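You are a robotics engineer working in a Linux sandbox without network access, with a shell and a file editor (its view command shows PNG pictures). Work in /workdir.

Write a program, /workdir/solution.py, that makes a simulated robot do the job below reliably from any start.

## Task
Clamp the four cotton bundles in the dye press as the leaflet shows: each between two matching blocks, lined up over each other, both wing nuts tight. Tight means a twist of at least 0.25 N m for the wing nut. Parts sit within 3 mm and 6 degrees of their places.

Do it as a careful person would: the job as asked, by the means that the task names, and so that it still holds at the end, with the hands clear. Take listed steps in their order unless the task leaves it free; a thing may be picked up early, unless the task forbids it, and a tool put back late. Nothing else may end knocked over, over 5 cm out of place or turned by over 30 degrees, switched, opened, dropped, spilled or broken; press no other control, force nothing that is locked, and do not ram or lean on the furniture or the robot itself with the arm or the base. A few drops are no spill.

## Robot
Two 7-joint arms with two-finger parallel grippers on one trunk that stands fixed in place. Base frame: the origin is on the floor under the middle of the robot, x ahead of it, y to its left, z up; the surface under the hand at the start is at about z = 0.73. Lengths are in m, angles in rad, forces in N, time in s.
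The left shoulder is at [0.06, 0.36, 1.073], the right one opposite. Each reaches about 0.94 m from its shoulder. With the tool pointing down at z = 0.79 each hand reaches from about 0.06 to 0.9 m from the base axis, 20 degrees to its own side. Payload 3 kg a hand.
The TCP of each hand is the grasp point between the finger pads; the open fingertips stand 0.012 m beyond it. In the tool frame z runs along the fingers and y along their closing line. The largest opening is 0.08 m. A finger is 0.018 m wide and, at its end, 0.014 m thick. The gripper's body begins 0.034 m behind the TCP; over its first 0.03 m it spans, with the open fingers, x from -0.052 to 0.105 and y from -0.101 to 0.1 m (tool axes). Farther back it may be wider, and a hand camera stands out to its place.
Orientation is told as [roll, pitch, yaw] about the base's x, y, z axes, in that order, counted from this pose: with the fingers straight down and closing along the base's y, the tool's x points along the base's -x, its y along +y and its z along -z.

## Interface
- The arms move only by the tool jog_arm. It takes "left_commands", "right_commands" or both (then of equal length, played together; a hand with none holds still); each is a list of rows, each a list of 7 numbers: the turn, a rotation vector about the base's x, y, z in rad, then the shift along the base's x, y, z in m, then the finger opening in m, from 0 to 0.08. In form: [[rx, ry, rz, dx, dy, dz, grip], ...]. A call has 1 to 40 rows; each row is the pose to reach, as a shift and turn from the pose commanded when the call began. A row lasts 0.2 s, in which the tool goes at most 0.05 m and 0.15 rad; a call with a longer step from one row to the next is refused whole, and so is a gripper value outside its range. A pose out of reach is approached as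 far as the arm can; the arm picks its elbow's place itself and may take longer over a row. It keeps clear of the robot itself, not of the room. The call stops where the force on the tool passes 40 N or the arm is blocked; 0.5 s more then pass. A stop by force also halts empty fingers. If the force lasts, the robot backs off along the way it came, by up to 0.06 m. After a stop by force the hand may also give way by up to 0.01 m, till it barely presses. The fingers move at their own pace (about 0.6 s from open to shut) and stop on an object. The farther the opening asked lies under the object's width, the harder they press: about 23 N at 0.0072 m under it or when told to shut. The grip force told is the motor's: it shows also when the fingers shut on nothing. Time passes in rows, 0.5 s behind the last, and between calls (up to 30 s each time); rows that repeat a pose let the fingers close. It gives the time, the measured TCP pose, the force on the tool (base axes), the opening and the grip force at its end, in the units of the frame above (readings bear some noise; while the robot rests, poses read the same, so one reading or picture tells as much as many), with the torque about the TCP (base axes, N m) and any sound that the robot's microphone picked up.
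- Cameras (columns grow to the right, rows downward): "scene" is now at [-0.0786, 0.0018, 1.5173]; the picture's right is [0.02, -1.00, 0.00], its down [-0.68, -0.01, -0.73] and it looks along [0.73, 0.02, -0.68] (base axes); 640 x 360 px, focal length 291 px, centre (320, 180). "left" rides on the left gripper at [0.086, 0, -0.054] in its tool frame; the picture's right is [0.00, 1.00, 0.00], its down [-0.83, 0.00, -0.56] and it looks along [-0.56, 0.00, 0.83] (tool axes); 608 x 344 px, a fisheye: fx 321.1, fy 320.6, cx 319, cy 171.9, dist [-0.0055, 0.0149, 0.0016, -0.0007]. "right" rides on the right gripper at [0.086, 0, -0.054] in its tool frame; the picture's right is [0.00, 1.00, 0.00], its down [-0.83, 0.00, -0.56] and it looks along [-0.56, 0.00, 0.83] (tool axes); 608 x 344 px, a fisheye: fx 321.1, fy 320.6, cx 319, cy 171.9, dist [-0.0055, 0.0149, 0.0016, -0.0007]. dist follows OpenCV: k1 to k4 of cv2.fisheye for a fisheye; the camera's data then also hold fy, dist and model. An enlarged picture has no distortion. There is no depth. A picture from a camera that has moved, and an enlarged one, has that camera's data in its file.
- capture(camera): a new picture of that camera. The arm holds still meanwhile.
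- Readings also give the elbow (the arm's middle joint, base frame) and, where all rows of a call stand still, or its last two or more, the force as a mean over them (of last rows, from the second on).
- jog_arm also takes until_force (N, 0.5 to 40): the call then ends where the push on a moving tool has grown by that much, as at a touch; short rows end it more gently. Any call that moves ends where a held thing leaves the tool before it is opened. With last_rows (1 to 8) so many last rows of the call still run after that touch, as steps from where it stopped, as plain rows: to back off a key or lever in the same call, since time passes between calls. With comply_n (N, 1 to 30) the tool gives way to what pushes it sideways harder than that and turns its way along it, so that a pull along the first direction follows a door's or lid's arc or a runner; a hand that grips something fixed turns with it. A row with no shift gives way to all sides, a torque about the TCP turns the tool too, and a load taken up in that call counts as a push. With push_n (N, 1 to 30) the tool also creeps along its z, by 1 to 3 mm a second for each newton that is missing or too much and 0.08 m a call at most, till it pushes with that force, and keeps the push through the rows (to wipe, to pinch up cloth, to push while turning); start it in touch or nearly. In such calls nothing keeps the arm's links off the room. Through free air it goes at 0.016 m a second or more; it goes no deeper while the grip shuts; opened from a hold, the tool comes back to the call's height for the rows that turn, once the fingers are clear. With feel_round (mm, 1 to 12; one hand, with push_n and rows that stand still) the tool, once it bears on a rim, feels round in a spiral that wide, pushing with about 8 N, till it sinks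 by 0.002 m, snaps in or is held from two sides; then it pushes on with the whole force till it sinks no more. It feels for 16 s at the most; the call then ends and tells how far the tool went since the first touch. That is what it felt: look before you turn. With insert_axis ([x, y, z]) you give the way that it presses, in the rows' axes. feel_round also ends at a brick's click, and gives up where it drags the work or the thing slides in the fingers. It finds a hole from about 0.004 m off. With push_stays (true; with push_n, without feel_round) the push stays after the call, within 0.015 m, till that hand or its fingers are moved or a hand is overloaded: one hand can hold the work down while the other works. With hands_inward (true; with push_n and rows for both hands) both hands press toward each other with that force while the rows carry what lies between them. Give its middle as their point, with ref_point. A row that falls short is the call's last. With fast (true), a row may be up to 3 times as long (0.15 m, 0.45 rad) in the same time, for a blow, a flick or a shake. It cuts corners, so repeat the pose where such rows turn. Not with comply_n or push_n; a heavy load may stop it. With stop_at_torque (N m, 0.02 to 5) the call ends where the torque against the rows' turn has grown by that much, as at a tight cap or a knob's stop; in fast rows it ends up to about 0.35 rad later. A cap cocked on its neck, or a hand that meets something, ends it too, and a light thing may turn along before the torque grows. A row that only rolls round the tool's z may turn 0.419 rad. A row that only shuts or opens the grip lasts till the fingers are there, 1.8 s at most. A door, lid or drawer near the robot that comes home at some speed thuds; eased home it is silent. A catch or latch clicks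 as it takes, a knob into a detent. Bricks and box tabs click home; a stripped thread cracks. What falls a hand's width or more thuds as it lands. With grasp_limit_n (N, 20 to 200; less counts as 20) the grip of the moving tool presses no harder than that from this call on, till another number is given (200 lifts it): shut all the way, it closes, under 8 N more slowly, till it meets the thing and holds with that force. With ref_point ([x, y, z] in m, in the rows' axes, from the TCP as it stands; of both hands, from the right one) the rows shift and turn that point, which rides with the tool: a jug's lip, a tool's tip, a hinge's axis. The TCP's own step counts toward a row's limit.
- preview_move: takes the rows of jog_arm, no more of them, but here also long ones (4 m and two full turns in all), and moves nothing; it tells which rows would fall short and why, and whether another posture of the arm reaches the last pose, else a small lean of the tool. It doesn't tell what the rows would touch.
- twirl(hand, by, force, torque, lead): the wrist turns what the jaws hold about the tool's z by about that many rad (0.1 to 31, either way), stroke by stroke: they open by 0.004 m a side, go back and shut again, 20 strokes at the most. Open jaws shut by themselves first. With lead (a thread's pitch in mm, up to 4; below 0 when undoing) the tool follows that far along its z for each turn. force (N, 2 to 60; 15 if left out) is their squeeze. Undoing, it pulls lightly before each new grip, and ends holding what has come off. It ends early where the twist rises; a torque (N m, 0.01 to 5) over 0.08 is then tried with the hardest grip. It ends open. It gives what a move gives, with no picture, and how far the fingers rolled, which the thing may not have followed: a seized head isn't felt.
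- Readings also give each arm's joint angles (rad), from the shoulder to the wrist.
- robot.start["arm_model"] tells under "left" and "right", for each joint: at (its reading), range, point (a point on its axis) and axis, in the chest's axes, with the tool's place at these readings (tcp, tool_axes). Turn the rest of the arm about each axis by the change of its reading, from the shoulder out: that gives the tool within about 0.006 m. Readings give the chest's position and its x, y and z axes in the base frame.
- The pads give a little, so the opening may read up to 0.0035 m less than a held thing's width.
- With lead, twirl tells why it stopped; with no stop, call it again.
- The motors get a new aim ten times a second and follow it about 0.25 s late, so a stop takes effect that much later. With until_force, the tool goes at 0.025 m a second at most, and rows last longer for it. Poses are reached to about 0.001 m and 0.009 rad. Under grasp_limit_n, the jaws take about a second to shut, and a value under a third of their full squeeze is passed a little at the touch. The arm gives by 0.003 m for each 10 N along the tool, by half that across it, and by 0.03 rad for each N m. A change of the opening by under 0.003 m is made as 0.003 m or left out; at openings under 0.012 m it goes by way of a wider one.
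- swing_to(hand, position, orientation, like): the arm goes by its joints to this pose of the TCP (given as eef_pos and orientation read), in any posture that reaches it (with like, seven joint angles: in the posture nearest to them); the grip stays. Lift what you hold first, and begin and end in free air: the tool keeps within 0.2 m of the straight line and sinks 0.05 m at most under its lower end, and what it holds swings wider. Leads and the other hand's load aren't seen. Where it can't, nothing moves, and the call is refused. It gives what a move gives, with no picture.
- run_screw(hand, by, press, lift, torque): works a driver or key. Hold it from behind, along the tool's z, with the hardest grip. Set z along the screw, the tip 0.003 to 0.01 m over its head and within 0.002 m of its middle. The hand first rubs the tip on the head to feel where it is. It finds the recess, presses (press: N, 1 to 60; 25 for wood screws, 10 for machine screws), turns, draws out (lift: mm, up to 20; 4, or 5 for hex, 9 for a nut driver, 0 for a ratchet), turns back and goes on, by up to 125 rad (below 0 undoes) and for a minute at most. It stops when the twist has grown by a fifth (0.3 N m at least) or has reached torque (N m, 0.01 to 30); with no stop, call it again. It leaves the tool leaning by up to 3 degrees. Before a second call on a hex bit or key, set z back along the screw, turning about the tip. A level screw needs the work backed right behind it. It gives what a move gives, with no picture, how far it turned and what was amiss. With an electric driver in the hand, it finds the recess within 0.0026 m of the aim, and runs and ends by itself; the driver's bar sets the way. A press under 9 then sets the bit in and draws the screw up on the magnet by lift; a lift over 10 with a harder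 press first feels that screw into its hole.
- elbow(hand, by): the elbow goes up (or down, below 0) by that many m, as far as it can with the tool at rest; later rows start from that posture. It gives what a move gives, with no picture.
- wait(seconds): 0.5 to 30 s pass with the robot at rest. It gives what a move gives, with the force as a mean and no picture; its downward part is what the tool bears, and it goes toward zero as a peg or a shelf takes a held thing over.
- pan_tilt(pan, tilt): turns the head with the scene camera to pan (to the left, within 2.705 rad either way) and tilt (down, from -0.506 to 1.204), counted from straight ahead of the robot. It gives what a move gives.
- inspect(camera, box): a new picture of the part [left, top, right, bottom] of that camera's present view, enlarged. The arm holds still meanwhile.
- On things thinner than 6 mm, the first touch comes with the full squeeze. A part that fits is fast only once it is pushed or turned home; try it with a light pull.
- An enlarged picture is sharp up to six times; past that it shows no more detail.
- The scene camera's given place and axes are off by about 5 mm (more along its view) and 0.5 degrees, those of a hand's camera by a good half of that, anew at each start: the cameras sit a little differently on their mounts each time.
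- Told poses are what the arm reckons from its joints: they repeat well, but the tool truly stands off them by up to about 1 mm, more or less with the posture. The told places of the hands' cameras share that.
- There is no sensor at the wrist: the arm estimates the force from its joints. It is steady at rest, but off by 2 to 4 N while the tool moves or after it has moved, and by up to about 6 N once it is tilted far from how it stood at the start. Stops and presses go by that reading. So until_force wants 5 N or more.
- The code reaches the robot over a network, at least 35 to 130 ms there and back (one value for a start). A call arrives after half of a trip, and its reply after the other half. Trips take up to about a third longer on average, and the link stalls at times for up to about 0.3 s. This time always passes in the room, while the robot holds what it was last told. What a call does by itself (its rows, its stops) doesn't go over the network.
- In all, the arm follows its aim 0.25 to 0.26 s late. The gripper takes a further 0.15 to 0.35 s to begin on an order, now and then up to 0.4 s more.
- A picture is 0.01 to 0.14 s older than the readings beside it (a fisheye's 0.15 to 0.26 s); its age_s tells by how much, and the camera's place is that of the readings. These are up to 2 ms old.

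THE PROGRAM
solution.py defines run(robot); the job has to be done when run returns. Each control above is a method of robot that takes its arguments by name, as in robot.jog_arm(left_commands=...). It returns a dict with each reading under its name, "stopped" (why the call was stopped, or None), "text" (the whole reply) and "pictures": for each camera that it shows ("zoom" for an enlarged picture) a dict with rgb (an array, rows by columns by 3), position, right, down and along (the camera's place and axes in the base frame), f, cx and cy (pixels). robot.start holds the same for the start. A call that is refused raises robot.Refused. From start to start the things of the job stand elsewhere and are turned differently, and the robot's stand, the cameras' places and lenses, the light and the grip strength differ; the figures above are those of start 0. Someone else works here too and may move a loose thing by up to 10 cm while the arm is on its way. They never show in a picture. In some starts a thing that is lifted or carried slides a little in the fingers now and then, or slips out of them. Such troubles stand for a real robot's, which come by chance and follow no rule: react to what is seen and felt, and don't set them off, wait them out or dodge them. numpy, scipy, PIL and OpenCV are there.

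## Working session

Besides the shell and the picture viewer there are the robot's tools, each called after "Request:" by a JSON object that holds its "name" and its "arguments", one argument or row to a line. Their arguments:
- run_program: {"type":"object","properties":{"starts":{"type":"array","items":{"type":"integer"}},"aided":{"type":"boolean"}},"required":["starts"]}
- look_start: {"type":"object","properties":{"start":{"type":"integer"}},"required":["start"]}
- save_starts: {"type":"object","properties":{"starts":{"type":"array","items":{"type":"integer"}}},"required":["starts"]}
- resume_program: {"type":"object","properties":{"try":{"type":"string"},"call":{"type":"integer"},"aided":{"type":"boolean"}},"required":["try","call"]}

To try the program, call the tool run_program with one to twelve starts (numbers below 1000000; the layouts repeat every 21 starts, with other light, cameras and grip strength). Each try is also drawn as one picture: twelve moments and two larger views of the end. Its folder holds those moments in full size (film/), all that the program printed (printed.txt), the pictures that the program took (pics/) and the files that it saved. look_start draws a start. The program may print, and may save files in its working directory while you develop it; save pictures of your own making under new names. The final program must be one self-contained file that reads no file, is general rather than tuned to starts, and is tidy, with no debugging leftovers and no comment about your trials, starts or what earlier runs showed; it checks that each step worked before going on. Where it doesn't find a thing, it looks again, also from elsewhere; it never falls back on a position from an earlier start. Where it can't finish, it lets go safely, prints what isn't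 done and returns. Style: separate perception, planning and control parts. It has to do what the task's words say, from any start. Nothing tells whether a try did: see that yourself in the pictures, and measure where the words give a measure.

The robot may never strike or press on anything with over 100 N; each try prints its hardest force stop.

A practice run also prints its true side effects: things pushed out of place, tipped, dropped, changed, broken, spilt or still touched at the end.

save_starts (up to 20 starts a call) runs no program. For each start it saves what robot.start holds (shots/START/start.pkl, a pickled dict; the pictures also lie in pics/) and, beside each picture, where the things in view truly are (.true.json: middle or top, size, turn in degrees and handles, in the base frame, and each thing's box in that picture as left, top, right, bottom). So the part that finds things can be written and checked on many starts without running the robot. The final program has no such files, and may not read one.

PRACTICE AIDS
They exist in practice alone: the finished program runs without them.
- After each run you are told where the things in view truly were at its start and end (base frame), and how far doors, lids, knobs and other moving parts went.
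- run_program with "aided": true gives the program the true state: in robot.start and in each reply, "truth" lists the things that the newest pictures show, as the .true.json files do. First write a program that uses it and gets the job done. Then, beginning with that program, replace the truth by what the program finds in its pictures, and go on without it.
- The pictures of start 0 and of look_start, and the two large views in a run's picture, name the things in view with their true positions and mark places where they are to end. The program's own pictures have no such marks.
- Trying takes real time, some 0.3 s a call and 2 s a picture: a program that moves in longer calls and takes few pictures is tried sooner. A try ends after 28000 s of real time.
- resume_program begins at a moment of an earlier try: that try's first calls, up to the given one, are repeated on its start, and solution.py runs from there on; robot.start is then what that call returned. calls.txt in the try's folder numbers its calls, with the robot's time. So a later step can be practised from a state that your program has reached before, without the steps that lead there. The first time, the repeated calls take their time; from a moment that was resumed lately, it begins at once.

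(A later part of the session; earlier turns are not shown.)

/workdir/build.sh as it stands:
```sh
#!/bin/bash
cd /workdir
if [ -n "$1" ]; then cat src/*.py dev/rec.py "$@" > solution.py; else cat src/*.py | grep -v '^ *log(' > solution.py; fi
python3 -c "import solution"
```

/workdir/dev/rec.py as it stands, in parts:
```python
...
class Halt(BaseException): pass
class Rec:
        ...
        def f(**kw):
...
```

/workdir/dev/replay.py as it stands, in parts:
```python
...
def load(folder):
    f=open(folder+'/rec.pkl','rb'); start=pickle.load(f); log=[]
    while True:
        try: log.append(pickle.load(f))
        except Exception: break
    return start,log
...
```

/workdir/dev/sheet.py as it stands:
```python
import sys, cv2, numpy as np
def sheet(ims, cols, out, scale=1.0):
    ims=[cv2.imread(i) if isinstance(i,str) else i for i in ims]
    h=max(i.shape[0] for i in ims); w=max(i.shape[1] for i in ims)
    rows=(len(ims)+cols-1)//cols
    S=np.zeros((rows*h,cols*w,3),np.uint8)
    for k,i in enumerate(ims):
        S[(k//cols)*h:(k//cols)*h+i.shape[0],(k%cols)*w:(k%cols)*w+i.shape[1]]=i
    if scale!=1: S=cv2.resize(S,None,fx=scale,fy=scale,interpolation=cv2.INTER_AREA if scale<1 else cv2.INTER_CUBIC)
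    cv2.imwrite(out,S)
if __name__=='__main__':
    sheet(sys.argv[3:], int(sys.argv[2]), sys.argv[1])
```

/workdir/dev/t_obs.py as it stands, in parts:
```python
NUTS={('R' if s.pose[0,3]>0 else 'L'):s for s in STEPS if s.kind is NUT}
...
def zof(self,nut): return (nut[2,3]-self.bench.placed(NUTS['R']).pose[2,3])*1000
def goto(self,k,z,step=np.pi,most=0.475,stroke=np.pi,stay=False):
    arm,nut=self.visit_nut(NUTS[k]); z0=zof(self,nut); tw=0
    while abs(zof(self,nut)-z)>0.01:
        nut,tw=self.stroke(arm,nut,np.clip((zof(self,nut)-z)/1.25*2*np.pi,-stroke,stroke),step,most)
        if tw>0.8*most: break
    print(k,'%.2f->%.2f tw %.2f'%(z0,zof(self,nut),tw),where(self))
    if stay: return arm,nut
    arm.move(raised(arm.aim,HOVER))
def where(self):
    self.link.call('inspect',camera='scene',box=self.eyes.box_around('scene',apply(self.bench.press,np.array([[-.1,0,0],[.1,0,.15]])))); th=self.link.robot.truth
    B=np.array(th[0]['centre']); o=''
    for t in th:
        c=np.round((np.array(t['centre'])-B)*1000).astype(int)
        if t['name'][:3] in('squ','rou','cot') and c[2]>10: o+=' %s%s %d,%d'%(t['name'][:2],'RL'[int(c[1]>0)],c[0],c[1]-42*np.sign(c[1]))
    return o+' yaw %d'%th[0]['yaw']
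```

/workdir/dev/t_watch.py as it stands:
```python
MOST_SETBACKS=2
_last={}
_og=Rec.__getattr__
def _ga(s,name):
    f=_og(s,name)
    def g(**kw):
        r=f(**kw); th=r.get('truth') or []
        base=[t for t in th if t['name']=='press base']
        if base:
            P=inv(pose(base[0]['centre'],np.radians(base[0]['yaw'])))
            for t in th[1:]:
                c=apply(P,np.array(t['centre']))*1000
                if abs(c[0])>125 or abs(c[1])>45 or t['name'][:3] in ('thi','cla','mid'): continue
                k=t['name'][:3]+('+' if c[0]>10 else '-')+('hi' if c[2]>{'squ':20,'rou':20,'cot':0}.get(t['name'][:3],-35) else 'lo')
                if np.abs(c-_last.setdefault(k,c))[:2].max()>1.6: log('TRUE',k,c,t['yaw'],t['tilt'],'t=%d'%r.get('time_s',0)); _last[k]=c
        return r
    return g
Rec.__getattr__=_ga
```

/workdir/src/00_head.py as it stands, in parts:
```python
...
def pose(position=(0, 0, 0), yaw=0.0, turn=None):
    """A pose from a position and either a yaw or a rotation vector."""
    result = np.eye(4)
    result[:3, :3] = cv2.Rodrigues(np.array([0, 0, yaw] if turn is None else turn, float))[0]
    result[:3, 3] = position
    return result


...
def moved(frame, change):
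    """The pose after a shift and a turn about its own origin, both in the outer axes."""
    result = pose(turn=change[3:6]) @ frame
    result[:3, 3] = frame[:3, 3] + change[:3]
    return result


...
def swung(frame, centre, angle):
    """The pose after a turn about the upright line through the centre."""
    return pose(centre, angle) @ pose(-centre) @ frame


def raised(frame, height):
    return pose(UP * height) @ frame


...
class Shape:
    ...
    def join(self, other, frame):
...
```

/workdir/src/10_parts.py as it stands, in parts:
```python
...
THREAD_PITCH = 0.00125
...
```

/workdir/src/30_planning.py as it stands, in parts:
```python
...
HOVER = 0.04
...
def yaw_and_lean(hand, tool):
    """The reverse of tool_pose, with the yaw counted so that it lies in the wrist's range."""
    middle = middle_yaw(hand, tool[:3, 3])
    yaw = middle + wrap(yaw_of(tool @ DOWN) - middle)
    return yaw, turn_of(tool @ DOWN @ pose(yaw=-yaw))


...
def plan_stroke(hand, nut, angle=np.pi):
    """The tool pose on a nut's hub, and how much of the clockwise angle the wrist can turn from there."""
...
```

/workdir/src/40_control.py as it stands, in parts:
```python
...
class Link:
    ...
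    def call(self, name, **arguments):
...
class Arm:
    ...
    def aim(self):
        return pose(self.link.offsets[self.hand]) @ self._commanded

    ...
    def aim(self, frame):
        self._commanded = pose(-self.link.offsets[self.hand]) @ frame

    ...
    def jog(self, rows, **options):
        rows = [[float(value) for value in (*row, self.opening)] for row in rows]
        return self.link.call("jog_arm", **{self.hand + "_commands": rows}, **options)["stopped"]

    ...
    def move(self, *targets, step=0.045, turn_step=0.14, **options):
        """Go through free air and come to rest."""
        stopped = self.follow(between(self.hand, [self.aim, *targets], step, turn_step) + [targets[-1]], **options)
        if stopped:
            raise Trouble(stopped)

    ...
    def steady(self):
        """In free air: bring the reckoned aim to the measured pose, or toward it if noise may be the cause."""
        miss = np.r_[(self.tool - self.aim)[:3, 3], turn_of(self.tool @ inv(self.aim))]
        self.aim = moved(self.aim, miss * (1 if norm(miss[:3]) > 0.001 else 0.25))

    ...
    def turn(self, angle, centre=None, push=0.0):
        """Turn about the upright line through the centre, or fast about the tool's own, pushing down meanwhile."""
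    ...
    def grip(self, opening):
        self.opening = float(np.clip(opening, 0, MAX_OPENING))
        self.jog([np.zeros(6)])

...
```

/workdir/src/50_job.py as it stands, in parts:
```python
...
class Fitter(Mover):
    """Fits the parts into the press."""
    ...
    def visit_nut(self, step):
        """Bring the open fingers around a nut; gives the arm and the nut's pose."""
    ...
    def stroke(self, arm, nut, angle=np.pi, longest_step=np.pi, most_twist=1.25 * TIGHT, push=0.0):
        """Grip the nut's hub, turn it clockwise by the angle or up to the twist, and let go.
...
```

```bash
cd /workdir && sed -n 1,30p src/10_parts.py && grep -n "def board_kind" -A20 src/10_parts.py
cat > dev/t_x.py <<'E'
FROM='/workdir/runs/046_start43/state_120.pkl'
def wind(self,arm,nut,limit=0.35,rate=0.2,most=4.6):
    start,angle=plan_stroke(arm.hand,nut,most)
    arm.move(pose((start - arm.aim)[:3, 3]) @ arm.aim)
    arm.turn(yaw_and_lean(arm.hand, start)[0] - yaw_and_lean(arm.hand, arm.aim)[0]); arm.steady()
    t0=self.link.readings['time_s']; y0=yaw_and_lean(arm.hand,arm.aim)[0]; aim=arm.aim
    arm.opening=0.0
    n=int(np.ceil(angle/rate))
    rows=[np.r_[0,0,-a,0,0,0] for a in np.linspace(0,angle,n+1)]
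    st=arm.jog(rows,stop_at_torque=limit); t1=self.link.readings['time_s']
    turned=y0-yaw_and_lean(arm.hand,arm.tool)[0]; tq=arm.torque; w=arm.width
    arm.grip(0.05); tw=tq-arm.torque
    t2=y0-yaw_and_lean(arm.hand,arm.tool)[0]
    arm.aim=swung(aim,aim[:3,3],-(turned if st else angle))
    nut=moved(nut,(0,0,-THREAD_PITCH*turned/(2*np.pi),0,0,-turned))
    print(' wind %s %.2f(%.2f)/%.2f z%.2f tw%.2f dt%.1f w%.1f'%('stop' if st else 'end',turned,t2,angle,zof(self,nut),tw,t1-t0,w*1000),where(self))
    return nut,tw,st
def wind_tight(self,k,limit=0.35,rate=0.2,need=0.3):
    arm,nut=self.visit_nut(NUTS[k]); print(k,'%.2f'%zof(self,nut))
    for _ in range(6):
        nut,tw,st=wind(self,arm,nut,limit,rate)
        if tw>need: break
    arm.move(raised(arm.aim,HOVER))
def A(self,r,limit=0.3,rate=0.2):
    goto(self,'R',r); wind_tight(self,'L',limit,rate); wind_tight(self,'R',limit,0.1); wind_tight(self,'L',limit,0.1)
def _t(self):
    q=open('/workdir/dev/queue.txt').read().split('\n'); print(q[0])
    open('/workdir/dev/queue.txt','w').write('\n'.join(q[1:]))
    eval(q[0])
    raise Halt()
Fitter.tighten=_t
E
printf 'A(self,-0.15)\nA(self,0.3)\n' > dev/queue.txt
./build.sh dev/t_watch.py dev/t_obs.py dev/t_x.py
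```

```text
# ======================================================================================
# Models of the parts and of the hand
# ======================================================================================

TABLE_Z = 0.73
MAT_THICKNESS = 0.009
MAT_Z = TABLE_Z + MAT_THICKNESS
MAT_SIZE = np.array([0.36, 0.90])
WORK_SIZE = MAT_SIZE + [0, 0.24]  # the mat and a strip of the table on either side

BASE_SIZE = np.array([0.26, 0.09])
BASE_TOP = 0.026
ROD_X, ROD_TOP, ROD_RADIUS = 0.108, 0.157, 0.004
POCKET_X, POCKET_DEPTH, POCKET_PLAY = 0.042, 0.005, 0.0008
THREAD_PITCH = 0.00125
HUB_HEIGHT, HUB_RADIUS = 0.011, 0.0085
HUB_FLAT = np.pi / 8  # the fingers settle on a nut's hub at this angle off square to its wings
WING = np.array([[0.007, 0.0019], [0.0158, 0.0051], [0.0208, 0.019], [0.015, 0.0218], [0.0075, 0.0109]])
WING_TIP = WING[2]
ON_SIDE = pose(turn=(np.pi / 2, 0, 0))
NUT_ROLLS = (0, -0.29, 0.29)  # a nut on its side may roll till a wing touches down

HANDS = ("left", "right")
SIDE = {"left": 1, "right": -1}
FINGER_TIP, FINGER_WIDTH = 0.012, 0.018
MAX_OPENING = 0.08
CAMERA_AT = np.array([0.086, 0.0, -0.054])


@dataclass(eq=False)
96:def board_kind(name, height, pockets):
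97-    outline = rectangle(0.26, 0.056)
98-    shape = Shape(0.003).prism(outline, 0, height)
99-    for rim in pockets + [polygon(0.0047, 12) + [x, 0] for x in (-ROD_X, ROD_X)]:
100-        shape.rim(rim, height)
101-    return Kind(name, shape, outline, height, 1 if pockets else 2, top_grips(0.056, 0.002, (0, np.pi), back=0.010))
102-
103-
104-def rod_shape(low, step, corners):
105-    """A rod from that height up to its chamfered tip."""
106-    shape = Shape(step, is_round=True).prism(polygon(ROD_RADIUS, corners), low, ROD_TOP - 0.0015, ends=False)
107-    return shape.rim(polygon(0.003, corners), ROD_TOP)
108-
109-
110-def base_kind():
111-    outline = rectangle(*BASE_SIZE)
112-    shape = Shape(0.003).prism(outline, 0.008, BASE_TOP - 0.0002).prism(outline, 0, 0.008, edges=False)
113-    shape.rim(polygon(0.024 + POCKET_PLAY / np.cos(np.pi / 6), 6) + [POCKET_X, 0], BASE_TOP)
114-    shape.rim(cut_triangle(0.0162 + POCKET_PLAY, 0.024 + POCKET_PLAY) - [POCKET_X, 0], BASE_TOP)
115-    for x in (-ROD_X, ROD_X):
116-        shape.join(rod_shape(BASE_TOP, 0.006, 12), pose((x, 0, 0)))
```

Request:
{"name": "resume_program", "arguments": {
  "try": "046_start43",
  "call": 740,
  "aided": true
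}}

```text
start 43: the program ran to its end; ended at 1386 s after 148 calls; force stops 0; side effects: none; picture: runs/050_start43/film.png
truly, at the start (base frame, m): press base middle [0.72, 0.054, 0.817], turned -90.0 degrees; middle board middle [0.778, 0.355, 0.745], turned -90.0 degrees; clamp bar middle [0.782, -0.245, 0.746], turned -90.0 degrees; triangle block middle [0.592, 0.302, 0.746], turned -90.0 degrees; triangle block middle [0.682, 0.223, 0.746], turned -120.0 degrees; cotton bundle middle [0.587, -0.187, 0.748], turned -96.0 degrees; hexagon block middle [0.677, 0.459, 0.746], turned -65.0 degrees; hexagon block middle [0.588, 0.38, 0.746], turned -95.0 degrees; cotton bundle middle [0.588, -0.287, 0.748], turned -92.0 degrees; round block middle [0.678, 0.303, 0.746], turned -40.0 degrees; round block middle [0.589, 0.224, 0.746], turned -70.0 degrees; cotton bundle middle [0.682, -0.186, 0.748], turned -88.0 degrees; square block middle [0.587, 0.458, 0.746], turned -15.0 degrees; square block middle [0.678, 0.381, 0.746], turned -45.0 degrees; cotton bundle middle [0.683, -0.286, 0.748], turned -84.0 degrees; thick washer middle [0.637, -0.045, 0.743], turned 179.0 degrees
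truly, at the end (base frame, m): press base middle [0.72, 0.054, 0.817], turned -90.0 degrees; middle board middle [0.72, 0.054, 0.813], turned -90.0 degrees; clamp bar middle [0.721, 0.055, 0.868], turned -90.0 degrees; triangle block middle [0.724, 0.096, 0.767], turned -90.0 degrees; triangle block middle [0.72, 0.099, 0.8], turned 30.0 degrees; cotton bundle middle [0.721, 0.094, 0.784], turned 0.0 degrees; hexagon block middle [0.721, 0.013, 0.8], turned -90.0 degrees; hexagon block middle [0.721, 0.012, 0.767], turned -90.0 degrees; cotton bundle middle [0.725, 0.013, 0.838], turned -90.0 degrees; round block middle [0.721, 0.097, 0.855], turned -40.0 degrees; round block middle [0.72, 0.096, 0.822], turned -70.0 degrees; cotton bundle middle [0.721, 0.013, 0.784], turned -90.0 degrees; square block middle [0.721, 0.013, 0.821], turned 0.0 degrees; square block middle [0.728, 0.013, 0.854], turned 0.0 degrees; cotton bundle middle [0.721, 0.095, 0.838], turned 0.0 degrees; thick washer middle [0.721, -0.055, 0.879], turned 155.0 degrees
A(self,-0.15)
R 2.33->-0.15 tw -0.03  coR 1,1 roL 1,1 sqR 1,1 coL 1,-1 yaw -90
L 1.70
 wind stop 3.10(3.10)/3.18 z1.09 tw-0.08 dt6.9 w15.1  coR 2,1 roL 1,1 sqR 2,1 coL 1,-1 yaw -90
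 wind stop 0.53(0.53)/3.22 z0.98 tw0.02 dt2.8 w15.3  coR 3,1 roL 1,1 sqR 4,1 coL 1,-1 yaw -90
 wind stop 0.03(0.03)/2.69 z0.98 tw0.05 dt1.7 w15.3  coR 4,1 roL 1,1 sqR 5,1 coL 1,-1 yaw -90
 wind stop 0.07(0.07)/2.66 z0.96 tw0.10 dt1.8 w15.3  coR 4,1 roL 1,1 sqR 6,1 coL 1,-1 yaw -90
 wind stop 0.50(0.50)/2.59 z0.86 tw0.11 dt2.4 w15.8  coR 5,1 roL 1,1 sqR 7,1 coL 1,-1 yaw -90
 wind stop 0.04(0.04)/2.10 z0.86 tw0.16 dt1.7 w15.3  coR 5,1 roL 1,1 sqR 7,1 coL 1,-1 yaw -90
R -0.25
 wind stop 0.05(0.05)/3.27 z-0.26 tw0.15 dt1.6 w15.3  coR 5,1 roL 1,1 sqR 8,1 coL 1,-1 yaw -90
 wind stop 0.03(0.04)/3.22 z-0.27 tw0.03 dt1.7 w15.3  coR 5,1 roL 1,1 sqR 8,1 coL 1,-1 yaw -90
 wind stop 0.72(0.72)/3.20 z-0.41 tw0.01 dt4.4 w16.0  coR 5,1 roL 1,1 sqR 8,1 coL 1,-1 yaw -90
 wind stop 0.00(0.00)/2.48 z-0.41 tw0.06 dt1.5 w15.5  coR 5,1 roL 1,1 sqR 8,1 coL 1,-1 yaw -90
 wind stop 0.08(0.08)/2.47 z-0.43 tw0.05 dt1.8 w15.5  coR 5,1 roL 1,1 sqR 8,1 coL 1,-1 yaw -90
 wind stop 0.07(0.08)/2.39 z-0.44 tw0.10 dt2.1 w15.5  coR 5,1 roL 1,1 sqR 8,1 coL 1,-1 yaw -90
L 1.09
 wind stop 0.19(0.19)/2.10 z1.05 tw0.06 dt2.1 w16.0  coR 5,1 roL 1,1 sqR 8,1 coL 1,-1 yaw -90
 wind stop 0.01(0.01)/1.91 z1.05 tw0.03 dt1.8 w15.8  coR 5,1 roL 1,1 sqR 8,1 coL 1,-1 yaw -90
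 wind stop 0.02(0.03)/1.90 z1.05 tw0.08 dt1.8 w15.8  coR 5,1 roL 1,1 sqR 8,1 coL 1,-1 yaw -90
 wind stop 0.05(0.05)/1.88 z1.04 tw0.08 dt1.6 w15.8  coR 5,1 roL 1,1 sqR 8,1 coL 1,-1 yaw -90
 wind stop 0.05(0.05)/1.84 z1.03 tw0.07 dt1.8 w15.8  coR 5,1 roL 1,1 sqR 8,1 coL 1,-1 yaw -90
 wind stop 0.03(0.03)/1.79 z1.02 tw0.06 dt1.8 w15.8  coR 5,1 roL 1,1 sqR 8,1 coL 1,-1 yaw -90
halted at 18
cpu 5
```

```bash
cd /workdir && grep stop runs/050_start43/log.txt | cut -c1-220 | head -8; python3 - <<'E'
import sys; sys.path.insert(0,'dev')
from replay import *
start,log=load('runs/050_start43')
k=0
for i,(n,kw,r) in enumerate(log):
    if 'stop_at_torque' in kw:
        k+=1
        if k in(1,3): print(len(kw['left_commands']),r['text'][:900]); print()
E
```

```text
44 stop stopped in row 17 (left hand): the torque grew by the amount asked; the commanded pose is now the measured one
49 stop stopped in row 5 (left hand): the torque grew by the amount asked; the commanded pose is now the measured one
54 stop stopped in row 3 (left hand): the torque grew by the amount asked; the commanded pose is now the measured one
59 stop stopped in row 3 (left hand): the torque grew by the amount asked; the commanded pose is now the measured one
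64 stop stopped in row 4 (left hand): the torque grew by the amount asked; the commanded pose is now the measured one
69 stop stopped in row 3 (left hand): the torque grew by the amount asked; the commanded pose is now the measured one
82 stop stopped in row 3 (right hand): the torque grew by the amount asked; the commanded pose is now the measured one
87 stop stopped in row 3 (right hand): the torque grew by the amount asked; the commanded pose is now the measured one
17 time_s: 1255.1
left_eef_pos: [0.7198, 0.1621, 0.8998]
left_orientation: [0.0, 0.002, 2.988]
left_contact_force: [0.8, -0.2, 0.0]
left_ft_torque: [0.14, 0.18, -0.01]
left_grip_width: 0.0151
left_gripper_force: 25.9
left_joint angles: [-0.38, 0.831, 0.85, 1.597, -0.7, 1.04, -2.62]
left_elbow: [0.3341, 0.4028, 1.246]
right_eef_pos: [0.4004, -0.5594, 0.9805]
right_orientation: [0.002, 0.0, 0.298]
right_contact_force: [-0.8, 0.4, -0.7]
right_ft_torque: [0.04, 0.09, -0.21]
right_grip_width: 0.0502
right_gripper_force: 0.1
right_joint angles: [-0.536, -0.33, 0.005, 2.681, 0.003, 0.792, -0.833]
right_elbow: [0.0389, -0.3471, 1.3991]
left joints allow a turn about the tool's z of: [1.047, -5.411]
chest position: [0.0002, 0.0001, 1.073]
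chest axes: [[1.0, 0.0, 0.0], [0.0, 1.0, 0.0], [0.0, 0.0, 1.0]]
head pan, tilt: [0.106, 0.761]
stopped in row 17 (left hand): the torque grew by the amount asked; 

15 time_s: 1268.6
left_eef_pos: [0.7197, 0.162, 0.8988]
left_orientation: [0.002, 0.002, -0.714]
left_contact_force: [0.9, -1.2, -1.0]
left_ft_torque: [-0.05, 0.01, -0.02]
left_grip_width: 0.0153
left_gripper_force: 25.7
left_joint angles: [-0.042, 0.66, 0.4, 1.623, -0.307, 0.922, -0.243]
left_elbow: [0.3149, 0.3389, 1.2763]
right_eef_pos: [0.4004, -0.5593, 0.9806]
right_orientation: [0.002, 0.0, 0.298]
right_contact_force: [-0.8, 0.4, -0.4]
right_ft_torque: [0.09, 0.05, -0.12]
right_grip_width: 0.0502
right_gripper_force: 0.1
right_joint angles: [-0.536, -0.33, 0.005, 2.681, 0.003, 0.792, -0.833]
right_elbow: [0.0389, -0.3471, 1.3991]
left joints allow a turn about the tool's z of: [3.665, -2.967]
chest position: [0.0002, 0.0003, 1.073]
chest axes: [[1.0, 0.0, 0.0], [0.0, 1.0, -0.0002], [0.0, 0.0002, 1.0]]
head pan, tilt: [0.106, 0.761]
stopped in row 3 (left hand): the torque grew by the 
```

```bash
cd /workdir
cat >> dev/t_x.py <<'E'
def B(self):
    w=lambda s:self.link.call('wait',seconds=s)
    goto(self,'R',-0.15); arm,nut=self.visit_nut(NUTS['L']); z=zof(self,nut)
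    nut,tw=self.stroke(arm,nut,3.1); nut,tw=self.stroke(arm,nut,0.3); print('L',z,zof(self,nut),tw,where(self))
    arm.grip(0.022); w(3); print('open22',where(self))
    for k in range(6):
        arm.turn(-0.1); print('%.2f'%arm.twist,end=' ')
    print('turned',where(self)); w(5); print('wings',where(self))
    arm.turn(0.6); arm.grip(0.05); arm.move(raised(arm.aim,HOVER))
    arm,nut=self.visit_nut(NUTS['R']); start,angle=plan_stroke(arm.hand,nut,0.1)
    arm.move(pose((start - arm.aim)[:3, 3]) @ arm.aim)
    arm.turn(yaw_and_lean(arm.hand, start)[0] - yaw_and_lean(arm.hand, arm.aim)[0]); arm.steady()
    print('before R',where(self)); arm.grip(0); w(5); print('hold R',where(self)); arm.grip(0.05); arm.move(raised(arm.aim,HOVER))
    arm,nut=self.visit_nut(NUTS['L']); start,angle=plan_stroke(arm.hand,nut,0.1)
    arm.move(pose((start - arm.aim)[:3, 3]) @ arm.aim)
    arm.turn(yaw_and_lean(arm.hand, start)[0] - yaw_and_lean(arm.hand, arm.aim)[0]); arm.steady()
    for dz in (-0.005,0.005):
        arm.opening=0.0; arm.jog([np.zeros(6),np.r_[0,0,0,0,0,dz]]); print('shift',dz,np.round(arm.force),where(self)); w(5); print(' held',where(self))
        arm.opening=0.05; arm.jog([np.r_[0,0,0,0,0,-dz]]*4); arm.aim=arm.tool
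E
printf 'B(self)\n' > dev/queue.txt
./build.sh dev/t_watch.py dev/t_obs.py dev/t_x.py
```

```text
(no output)
```

Request:
{"name": "resume_program", "arguments": {
  "try": "046_start43",
  "call": 740,
  "aided": true
}}

```text
start 43: the program ran to its end; ended at 1349 s after 106 calls; force stops 0; side effects: none; picture: runs/051_start43/film.png
truly, at the start (base frame, m): press base middle [0.72, 0.054, 0.817], turned -90.0 degrees; middle board middle [0.778, 0.355, 0.745], turned -90.0 degrees; clamp bar middle [0.782, -0.245, 0.746], turned -90.0 degrees; triangle block middle [0.592, 0.302, 0.746], turned -90.0 degrees; triangle block middle [0.682, 0.223, 0.746], turned -120.0 degrees; cotton bundle middle [0.587, -0.187, 0.748], turned -96.0 degrees; hexagon block middle [0.677, 0.459, 0.746], turned -65.0 degrees; hexagon block middle [0.588, 0.38, 0.746], turned -95.0 degrees; cotton bundle middle [0.588, -0.287, 0.748], turned -92.0 degrees; round block middle [0.678, 0.303, 0.746], turned -40.0 degrees; round block middle [0.589, 0.224, 0.746], turned -70.0 degrees; cotton bundle middle [0.682, -0.186, 0.748], turned -88.0 degrees; square block middle [0.587, 0.458, 0.746], turned -15.0 degrees; square block middle [0.678, 0.381, 0.746], turned -45.0 degrees; cotton bundle middle [0.683, -0.286, 0.748], turned -84.0 degrees; thick washer middle [0.637, -0.045, 0.743], turned 179.0 degrees
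truly, at the end (base frame, m): press base middle [0.72, 0.054, 0.817], turned -90.0 degrees; middle board middle [0.72, 0.054, 0.813], turned -90.0 degrees; clamp bar middle [0.721, 0.055, 0.868], turned -90.0 degrees; triangle block middle [0.724, 0.096, 0.767], turned -90.0 degrees; triangle block middle [0.72, 0.099, 0.8], turned 30.0 degrees; cotton bundle middle [0.721, 0.095, 0.784], turned 0.0 degrees; hexagon block middle [0.721, 0.013, 0.8], turned -90.0 degrees; hexagon block middle [0.721, 0.012, 0.767], turned -90.0 degrees; cotton bundle middle [0.729, 0.014, 0.838], turned -90.0 degrees; round block middle [0.721, 0.097, 0.855], turned -40.0 degrees; round block middle [0.72, 0.096, 0.822], turned -70.0 degrees; cotton bundle middle [0.721, 0.013, 0.784], turned -90.0 degrees; square block middle [0.721, 0.013, 0.821], turned 0.0 degrees; square block middle [0.736, 0.015, 0.854], turned 0.0 degrees; cotton bundle middle [0.721, 0.095, 0.838], turned 0.0 degrees; thick washer middle [0.721, -0.055, 0.879], turned 155.0 degrees
B(self)
R 2.51->-0.15 tw -0.04  coR 1,1 roL 1,1 sqR 1,1 coL 1,-1 yaw -90
L 1.8062932014829558 1.129884693342409 0.06  coR 3,1 roL 1,1 sqR 4,1 coL 1,-1 yaw -90
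open22  coR 3,1 roL 1,1 sqR 4,1 coL 1,-1 yaw -90
0.05 0.07 0.07 0.20 0.31 0.04 turned  coR 4,1 roL 1,1 sqR 7,1 coL 1,-1 yaw -90
wings  coR 4,1 roL 1,1 sqR 7,1 coL 1,-1 yaw -90
before R  coR 4,1 roL 1,1 sqR 7,1 coL 1,-1 yaw -90
hold R  coR 6,2 roL 1,1 sqR 10,2 coL 1,-1 yaw -90
shift -0.005 [-3.  1.  9.]  coR 6,2 roL 1,1 sqR 11,2 coL 1,-1 yaw -90
 held  coR 8,2 roL 1,1 sqR 13,2 coL 1,-1 yaw -90
shift 0.005 [  1.  -2. -12.]  coR 8,2 roL 1,1 sqR 14,2 coL 1,-1 yaw -90
 held  coR 9,2 roL 1,1 sqR 16,3 coL 1,-1 yaw -90
halted at 18
cpu 5
```

```bash
cd /workdir
ls runs/044_start42 | grep -v state_; grep -l "truly" -r runs/044_start42 runs/036_start3 2>/dev/null | head; grep -n "MOUNT" runs/044_start43/log.txt | cut -c1-150
```

```text
calls.txt
film
film.png
log.txt
pics
printed.txt
rec.pkl
solution.py
53:145 ACTION MOUNT 0 triangle block left g3 (0.589 0.303 0.739 y-89 t0)->(0.720 0.096 0.760 y-89 t0)
64:167 ACTION MOUNT 1 hexagon block left g1 (0.589 0.381 0.739 y-95 t0)->(0.721 0.013 0.760 y-89 t0)
76:189 ACTION MOUNT 2 cotton bundle left g0 (0.588 -0.186 0.739 y-6 t0)->(0.720 0.096 0.774 y90 t0)
86:207 ACTION MOUNT 3 cotton bundle right g0 (0.682 -0.185 0.739 y-87 t0)->(0.721 0.012 0.774 y-89 t0)
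96:227 ACTION MOUNT 4 triangle block left g1 (0.679 0.225 0.739 y120 t0)->(0.720 0.097 0.793 y-89 t0)
107:247 ACTION MOUNT 5 hexagon block left g0 (0.678 0.460 0.739 y-64 t0)->(0.721 0.013 0.793 y-89 t0)
118:265 ACTION MOUNT 6 middle board left g0 (0.778 0.355 0.739 y-89 t0)->(0.720 0.055 0.807 y-89 t0)
132:290 ACTION MOUNT 7 round block left g1 (0.590 0.225 0.739 y75 t0)->(0.720 0.097 0.814 y75 t0)
144:311 ACTION MOUNT 8 square block left g1 (0.588 0.459 0.739 y-104 t0)->(0.721 0.013 0.814 y-89 t0)
162:353 ACTION MOUNT 9 cotton bundle left g0 (0.620 -0.183 0.739 y0 t0)->(0.720 0.097 0.828 y90 t0)
171:373 ACTION MOUNT 10 cotton bundle right g0 (0.589 -0.287 0.739 y-92 t0)->(0.721 0.013 0.828 y-89 t0)
180:393 ACTION MOUNT 11 round block left g0 (0.679 0.304 0.739 y75 t0)->(0.720 0.097 0.847 y75 t0)
191:413 ACTION MOUNT 12 square block left g0 (0.678 0.382 0.739 y-134 t0)->(0.721 0.013 0.847 y-89 t0)
201:432 ACTION MOUNT 13 clamp bar right g0 (0.782 -0.245 0.739 y90 t0)->(0.720 0.055 0.861 y90 t0)
215:459 ACTION MOUNT 14 washer left g0 (0.631 0.163 0.739 y0 t0)->(0.720 0.163 0.875 y0 t0)
227:482 ACTION MOUNT 15 washer left g0 (0.616 0.016 0.739 y0 t0)->(0.721 -0.054 0.875 y0 t0)
246:523 ACTION MOUNT 16 wing nut left g0 (0.570 0.049 0.739 y-139 t0)->(0.720 0.162 0.883 y-149 t0)
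278:593 ACTION MOUNT 17 wing nut right g0 (0.593 -0.061 0.739 y51 t0)->(0.722 -0.054 0.883 y60 t0)
```

```bash
cd /workdir && cat > dev/t_x.py <<'E'
FROM='/workdir/runs/046_start43/state_120.pkl'
Z0={'R':2.40,'L':1.80}
def onto(self,arm,nut,most):
    start,angle=plan_stroke(arm.hand,nut,most)
    arm.move(pose((start - arm.aim)[:3, 3]) @ arm.aim)
    arm.turn(yaw_and_lean(arm.hand, start)[0] - yaw_and_lean(arm.hand, arm.aim)[0]); arm.steady()
    return angle
def wind(self,k,arm,nut,limit=0.5,rate=0.41,most=4.6,fast=True):
    angle=onto(self,arm,nut,most)
    t0=self.link.readings['time_s']; y0=yaw_and_lean(arm.hand,arm.aim)[0]; aim=arm.aim
    n=int(np.ceil(angle/rate))
    rows=[[0,0,-float(a),0,0,0,0.0] for a in np.linspace(0,angle,n+1)]+[[0,0,-float(angle),0,0,0,0.05]]
    st=self.link.call('jog_arm',**{arm.hand+'_commands':rows},stop_at_torque=limit,fast=fast)['stopped']; t1=self.link.readings['time_s']
    turned=y0-yaw_and_lean(arm.hand,arm.tool)[0]; tq=arm.torque; w=arm.width
    arm.grip(0.05); tw=tq-arm.torque
    arm.aim=swung(aim,aim[:3,3],-(turned if st else angle))
    nut=moved(nut,(0,0,-THREAD_PITCH*turned/(2*np.pi),0,0,-turned)); Z0[k]-=turned*1.25/2/np.pi
    print(' wind %s %s %.2f/%.2f z%.2f tw%.2f dt%.1f w%.1f'%(k,'stop' if st else 'end',turned,angle,Z0[k],tw,t1-t0,w*1000),where(self))
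    return nut,st
def wind_tight(self,k,limit=0.5,**kw):
    arm,nut=self.visit_nut(NUTS[k])
    for _ in range(6):
        nut,st=wind(self,k,arm,nut,limit,**kw)
        if st: break
    arm.move(raised(arm.aim,HOVER))
def go(self,k,z):
    arm,nut=self.visit_nut(NUTS[k])
    while abs(Z0[k]-z)>0.01:
        z0=zof(self,nut); nut,tw=self.stroke(arm,nut,np.clip((Z0[k]-z)/1.25*2*np.pi,-np.pi,np.pi)); Z0[k]+=zof(self,nut)-z0
    arm.move(raised(arm.aim,HOVER))
def probe(self,k,a=0.24):
    arm,nut=self.visit_nut(NUTS[k]); z=zof(self,nut); nut,tw=self.stroke(arm,nut,a); Z0[k]-=a*0.2
    print(' probe %s seen %.2f tw %.2f'%(k,z,tw),where(self)); arm.move(raised(arm.aim,HOVER))
def C(self,k,z,**kw):
    o='RL'[k=='R']
    go(self,k,z); wind_tight(self,o,**kw); probe(self,k); probe(self,o)
def _t(self):
    q=open('/workdir/dev/queue.txt').read().split('\n'); print(q[0])
    open('/workdir/dev/queue.txt','w').write('\n'.join(q[1:]))
    eval(q[0])
    raise Halt()
Fitter.tighten=_t
E
printf 'C(self,"R",0.1)\nC(self,"L",0.95)\n' > dev/queue.txt
./build.sh dev/t_watch.py dev/t_obs.py dev/t_x.py
```

```text
(no output)
```

Request:
{"name": "resume_program", "arguments": {
  "try": "046_start43",
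  "call": 740,
  "aided": true
}}

```text
start 43: the program ran to its end; ended at 1308 s after 79 calls; force stops 0; side effects: none; picture: runs/052_start43/film.png
truly, at the start (base frame, m): press base middle [0.72, 0.054, 0.817], turned -90.0 degrees; middle board middle [0.778, 0.355, 0.745], turned -90.0 degrees; clamp bar middle [0.782, -0.245, 0.746], turned -90.0 degrees; triangle block middle [0.592, 0.302, 0.746], turned -90.0 degrees; triangle block middle [0.682, 0.223, 0.746], turned -120.0 degrees; cotton bundle middle [0.587, -0.187, 0.748], turned -96.0 degrees; hexagon block middle [0.677, 0.459, 0.746], turned -65.0 degrees; hexagon block middle [0.588, 0.38, 0.746], turned -95.0 degrees; cotton bundle middle [0.588, -0.287, 0.748], turned -92.0 degrees; round block middle [0.678, 0.303, 0.746], turned -40.0 degrees; round block middle [0.589, 0.224, 0.746], turned -70.0 degrees; cotton bundle middle [0.682, -0.186, 0.748], turned -88.0 degrees; square block middle [0.587, 0.458, 0.746], turned -15.0 degrees; square block middle [0.678, 0.381, 0.746], turned -45.0 degrees; cotton bundle middle [0.683, -0.286, 0.748], turned -84.0 degrees; thick washer middle [0.637, -0.045, 0.743], turned 179.0 degrees
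truly, at the end (base frame, m): press base middle [0.72, 0.054, 0.817], turned -90.0 degrees; middle board middle [0.72, 0.054, 0.813], turned -90.0 degrees; clamp bar middle [0.721, 0.055, 0.868], turned -90.0 degrees; triangle block middle [0.724, 0.096, 0.767], turned -90.0 degrees; triangle block middle [0.72, 0.099, 0.8], turned 30.0 degrees; cotton bundle middle [0.721, 0.094, 0.784], turned 0.0 degrees; hexagon block middle [0.721, 0.012, 0.8], turned -90.0 degrees; hexagon block middle [0.721, 0.012, 0.767], turned -90.0 degrees; cotton bundle middle [0.72, 0.013, 0.838], turned -90.0 degrees; round block middle [0.721, 0.097, 0.855], turned -40.0 degrees; round block middle [0.72, 0.096, 0.822], turned -70.0 degrees; cotton bundle middle [0.721, 0.013, 0.784], turned -90.0 degrees; square block middle [0.72, 0.013, 0.821], turned 0.0 degrees; square block middle [0.721, 0.013, 0.854], turned 0.0 degrees; cotton bundle middle [0.721, 0.095, 0.838], turned 0.0 degrees; thick washer middle [0.72, -0.055, 0.879], turned 155.0 degrees
C(self,"R",0.1)
 wind L end 3.18/3.18 z1.17 tw0.00 dt4.1 w50.2  coR 0,1 roL 1,1 sqR 1,1 coL 1,-1 yaw -90
 wind L stop 1.99/3.14 z0.77 tw0.10 dt3.3 w15.5  coR 0,1 roL 1,1 sqR 0,1 coL 1,-1 yaw -90
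 probe R seen 0.06 tw 0.19  coR 0,1 roL 1,1 sqR 1,1 coL 1,-1 yaw -90
 probe L seen 0.76 tw 0.33  coR 0,1 roL 1,1 sqR 1,1 coL 1,-1 yaw -90
halted at 18
cpu 5
```

Request:
{"name": "resume_program", "arguments": {
  "try": "046_start43",
  "call": 740,
  "aided": true
}}

```text
start 43: the program ran to its end; ended at 1307 s after 84 calls; force stops 0; side effects: none; picture: runs/053_start43/film.png
truly, at the start (base frame, m): press base middle [0.72, 0.054, 0.817], turned -90.0 degrees; middle board middle [0.778, 0.355, 0.745], turned -90.0 degrees; clamp bar middle [0.782, -0.245, 0.746], turned -90.0 degrees; triangle block middle [0.592, 0.302, 0.746], turned -90.0 degrees; triangle block middle [0.682, 0.223, 0.746], turned -120.0 degrees; cotton bundle middle [0.587, -0.187, 0.748], turned -96.0 degrees; hexagon block middle [0.677, 0.459, 0.746], turned -65.0 degrees; hexagon block middle [0.588, 0.38, 0.746], turned -95.0 degrees; cotton bundle middle [0.588, -0.287, 0.748], turned -92.0 degrees; round block middle [0.678, 0.303, 0.746], turned -40.0 degrees; round block middle [0.589, 0.224, 0.746], turned -70.0 degrees; cotton bundle middle [0.682, -0.186, 0.748], turned -88.0 degrees; square block middle [0.587, 0.458, 0.746], turned -15.0 degrees; square block middle [0.678, 0.381, 0.746], turned -45.0 degrees; cotton bundle middle [0.683, -0.286, 0.748], turned -84.0 degrees; thick washer middle [0.637, -0.045, 0.743], turned 179.0 degrees
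truly, at the end (base frame, m): press base middle [0.72, 0.054, 0.817], turned -90.0 degrees; middle board middle [0.72, 0.054, 0.813], turned -90.0 degrees; clamp bar middle [0.721, 0.055, 0.868], turned -90.0 degrees; triangle block middle [0.724, 0.096, 0.767], turned -90.0 degrees; triangle block middle [0.72, 0.099, 0.8], turned 30.0 degrees; cotton bundle middle [0.721, 0.094, 0.784], turned 0.0 degrees; hexagon block middle [0.721, 0.012, 0.8], turned -90.0 degrees; hexagon block middle [0.721, 0.012, 0.767], turned -90.0 degrees; cotton bundle middle [0.722, 0.013, 0.838], turned -90.0 degrees; round block middle [0.721, 0.097, 0.855], turned -40.0 degrees; round block middle [0.72, 0.096, 0.822], turned -70.0 degrees; cotton bundle middle [0.721, 0.012, 0.784], turned -90.0 degrees; square block middle [0.72, 0.012, 0.821], turned 0.0 degrees; square block middle [0.723, 0.012, 0.854], turned 0.0 degrees; cotton bundle middle [0.721, 0.095, 0.838], turned 0.0 degrees; thick washer middle [0.721, -0.055, 0.878], turned 155.0 degrees
C(self,"L",0.95)
 wind R end 3.13/3.14 z1.78 tw0.01 dt3.6 w50.2  coR 1,1 roL 1,1 sqR 1,0 coL 1,-1 yaw -90
 wind R end 3.15/3.15 z1.15 tw0.00 dt3.9 w50.2  coR 0,1 roL 1,1 sqR 1,0 coL 1,-1 yaw -90
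 wind R end 3.14/3.14 z0.53 tw-0.01 dt3.8 w50.2  coR 1,1 roL 1,1 sqR 1,0 coL 1,-1 yaw -90
 wind R end 3.14/3.14 z-0.10 tw0.00 dt4.3 w50.4  coR 1,1 roL 1,1 sqR 1,0 coL 1,-1 yaw -90
 wind R stop 1.51/3.14 z-0.40 tw0.09 dt2.9 w15.5  coR 2,1 roL 1,1 sqR 3,0 coL 1,-1 yaw -90
 probe L seen 1.10 tw 0.43  coR 2,1 roL 1,1 sqR 3,0 coL 1,-1 yaw -90
 probe R seen -0.78 tw 0.44  coR 2,1 roL 1,1 sqR 3,0 coL 1,-1 yaw -90
halted at 18
cpu 4
```

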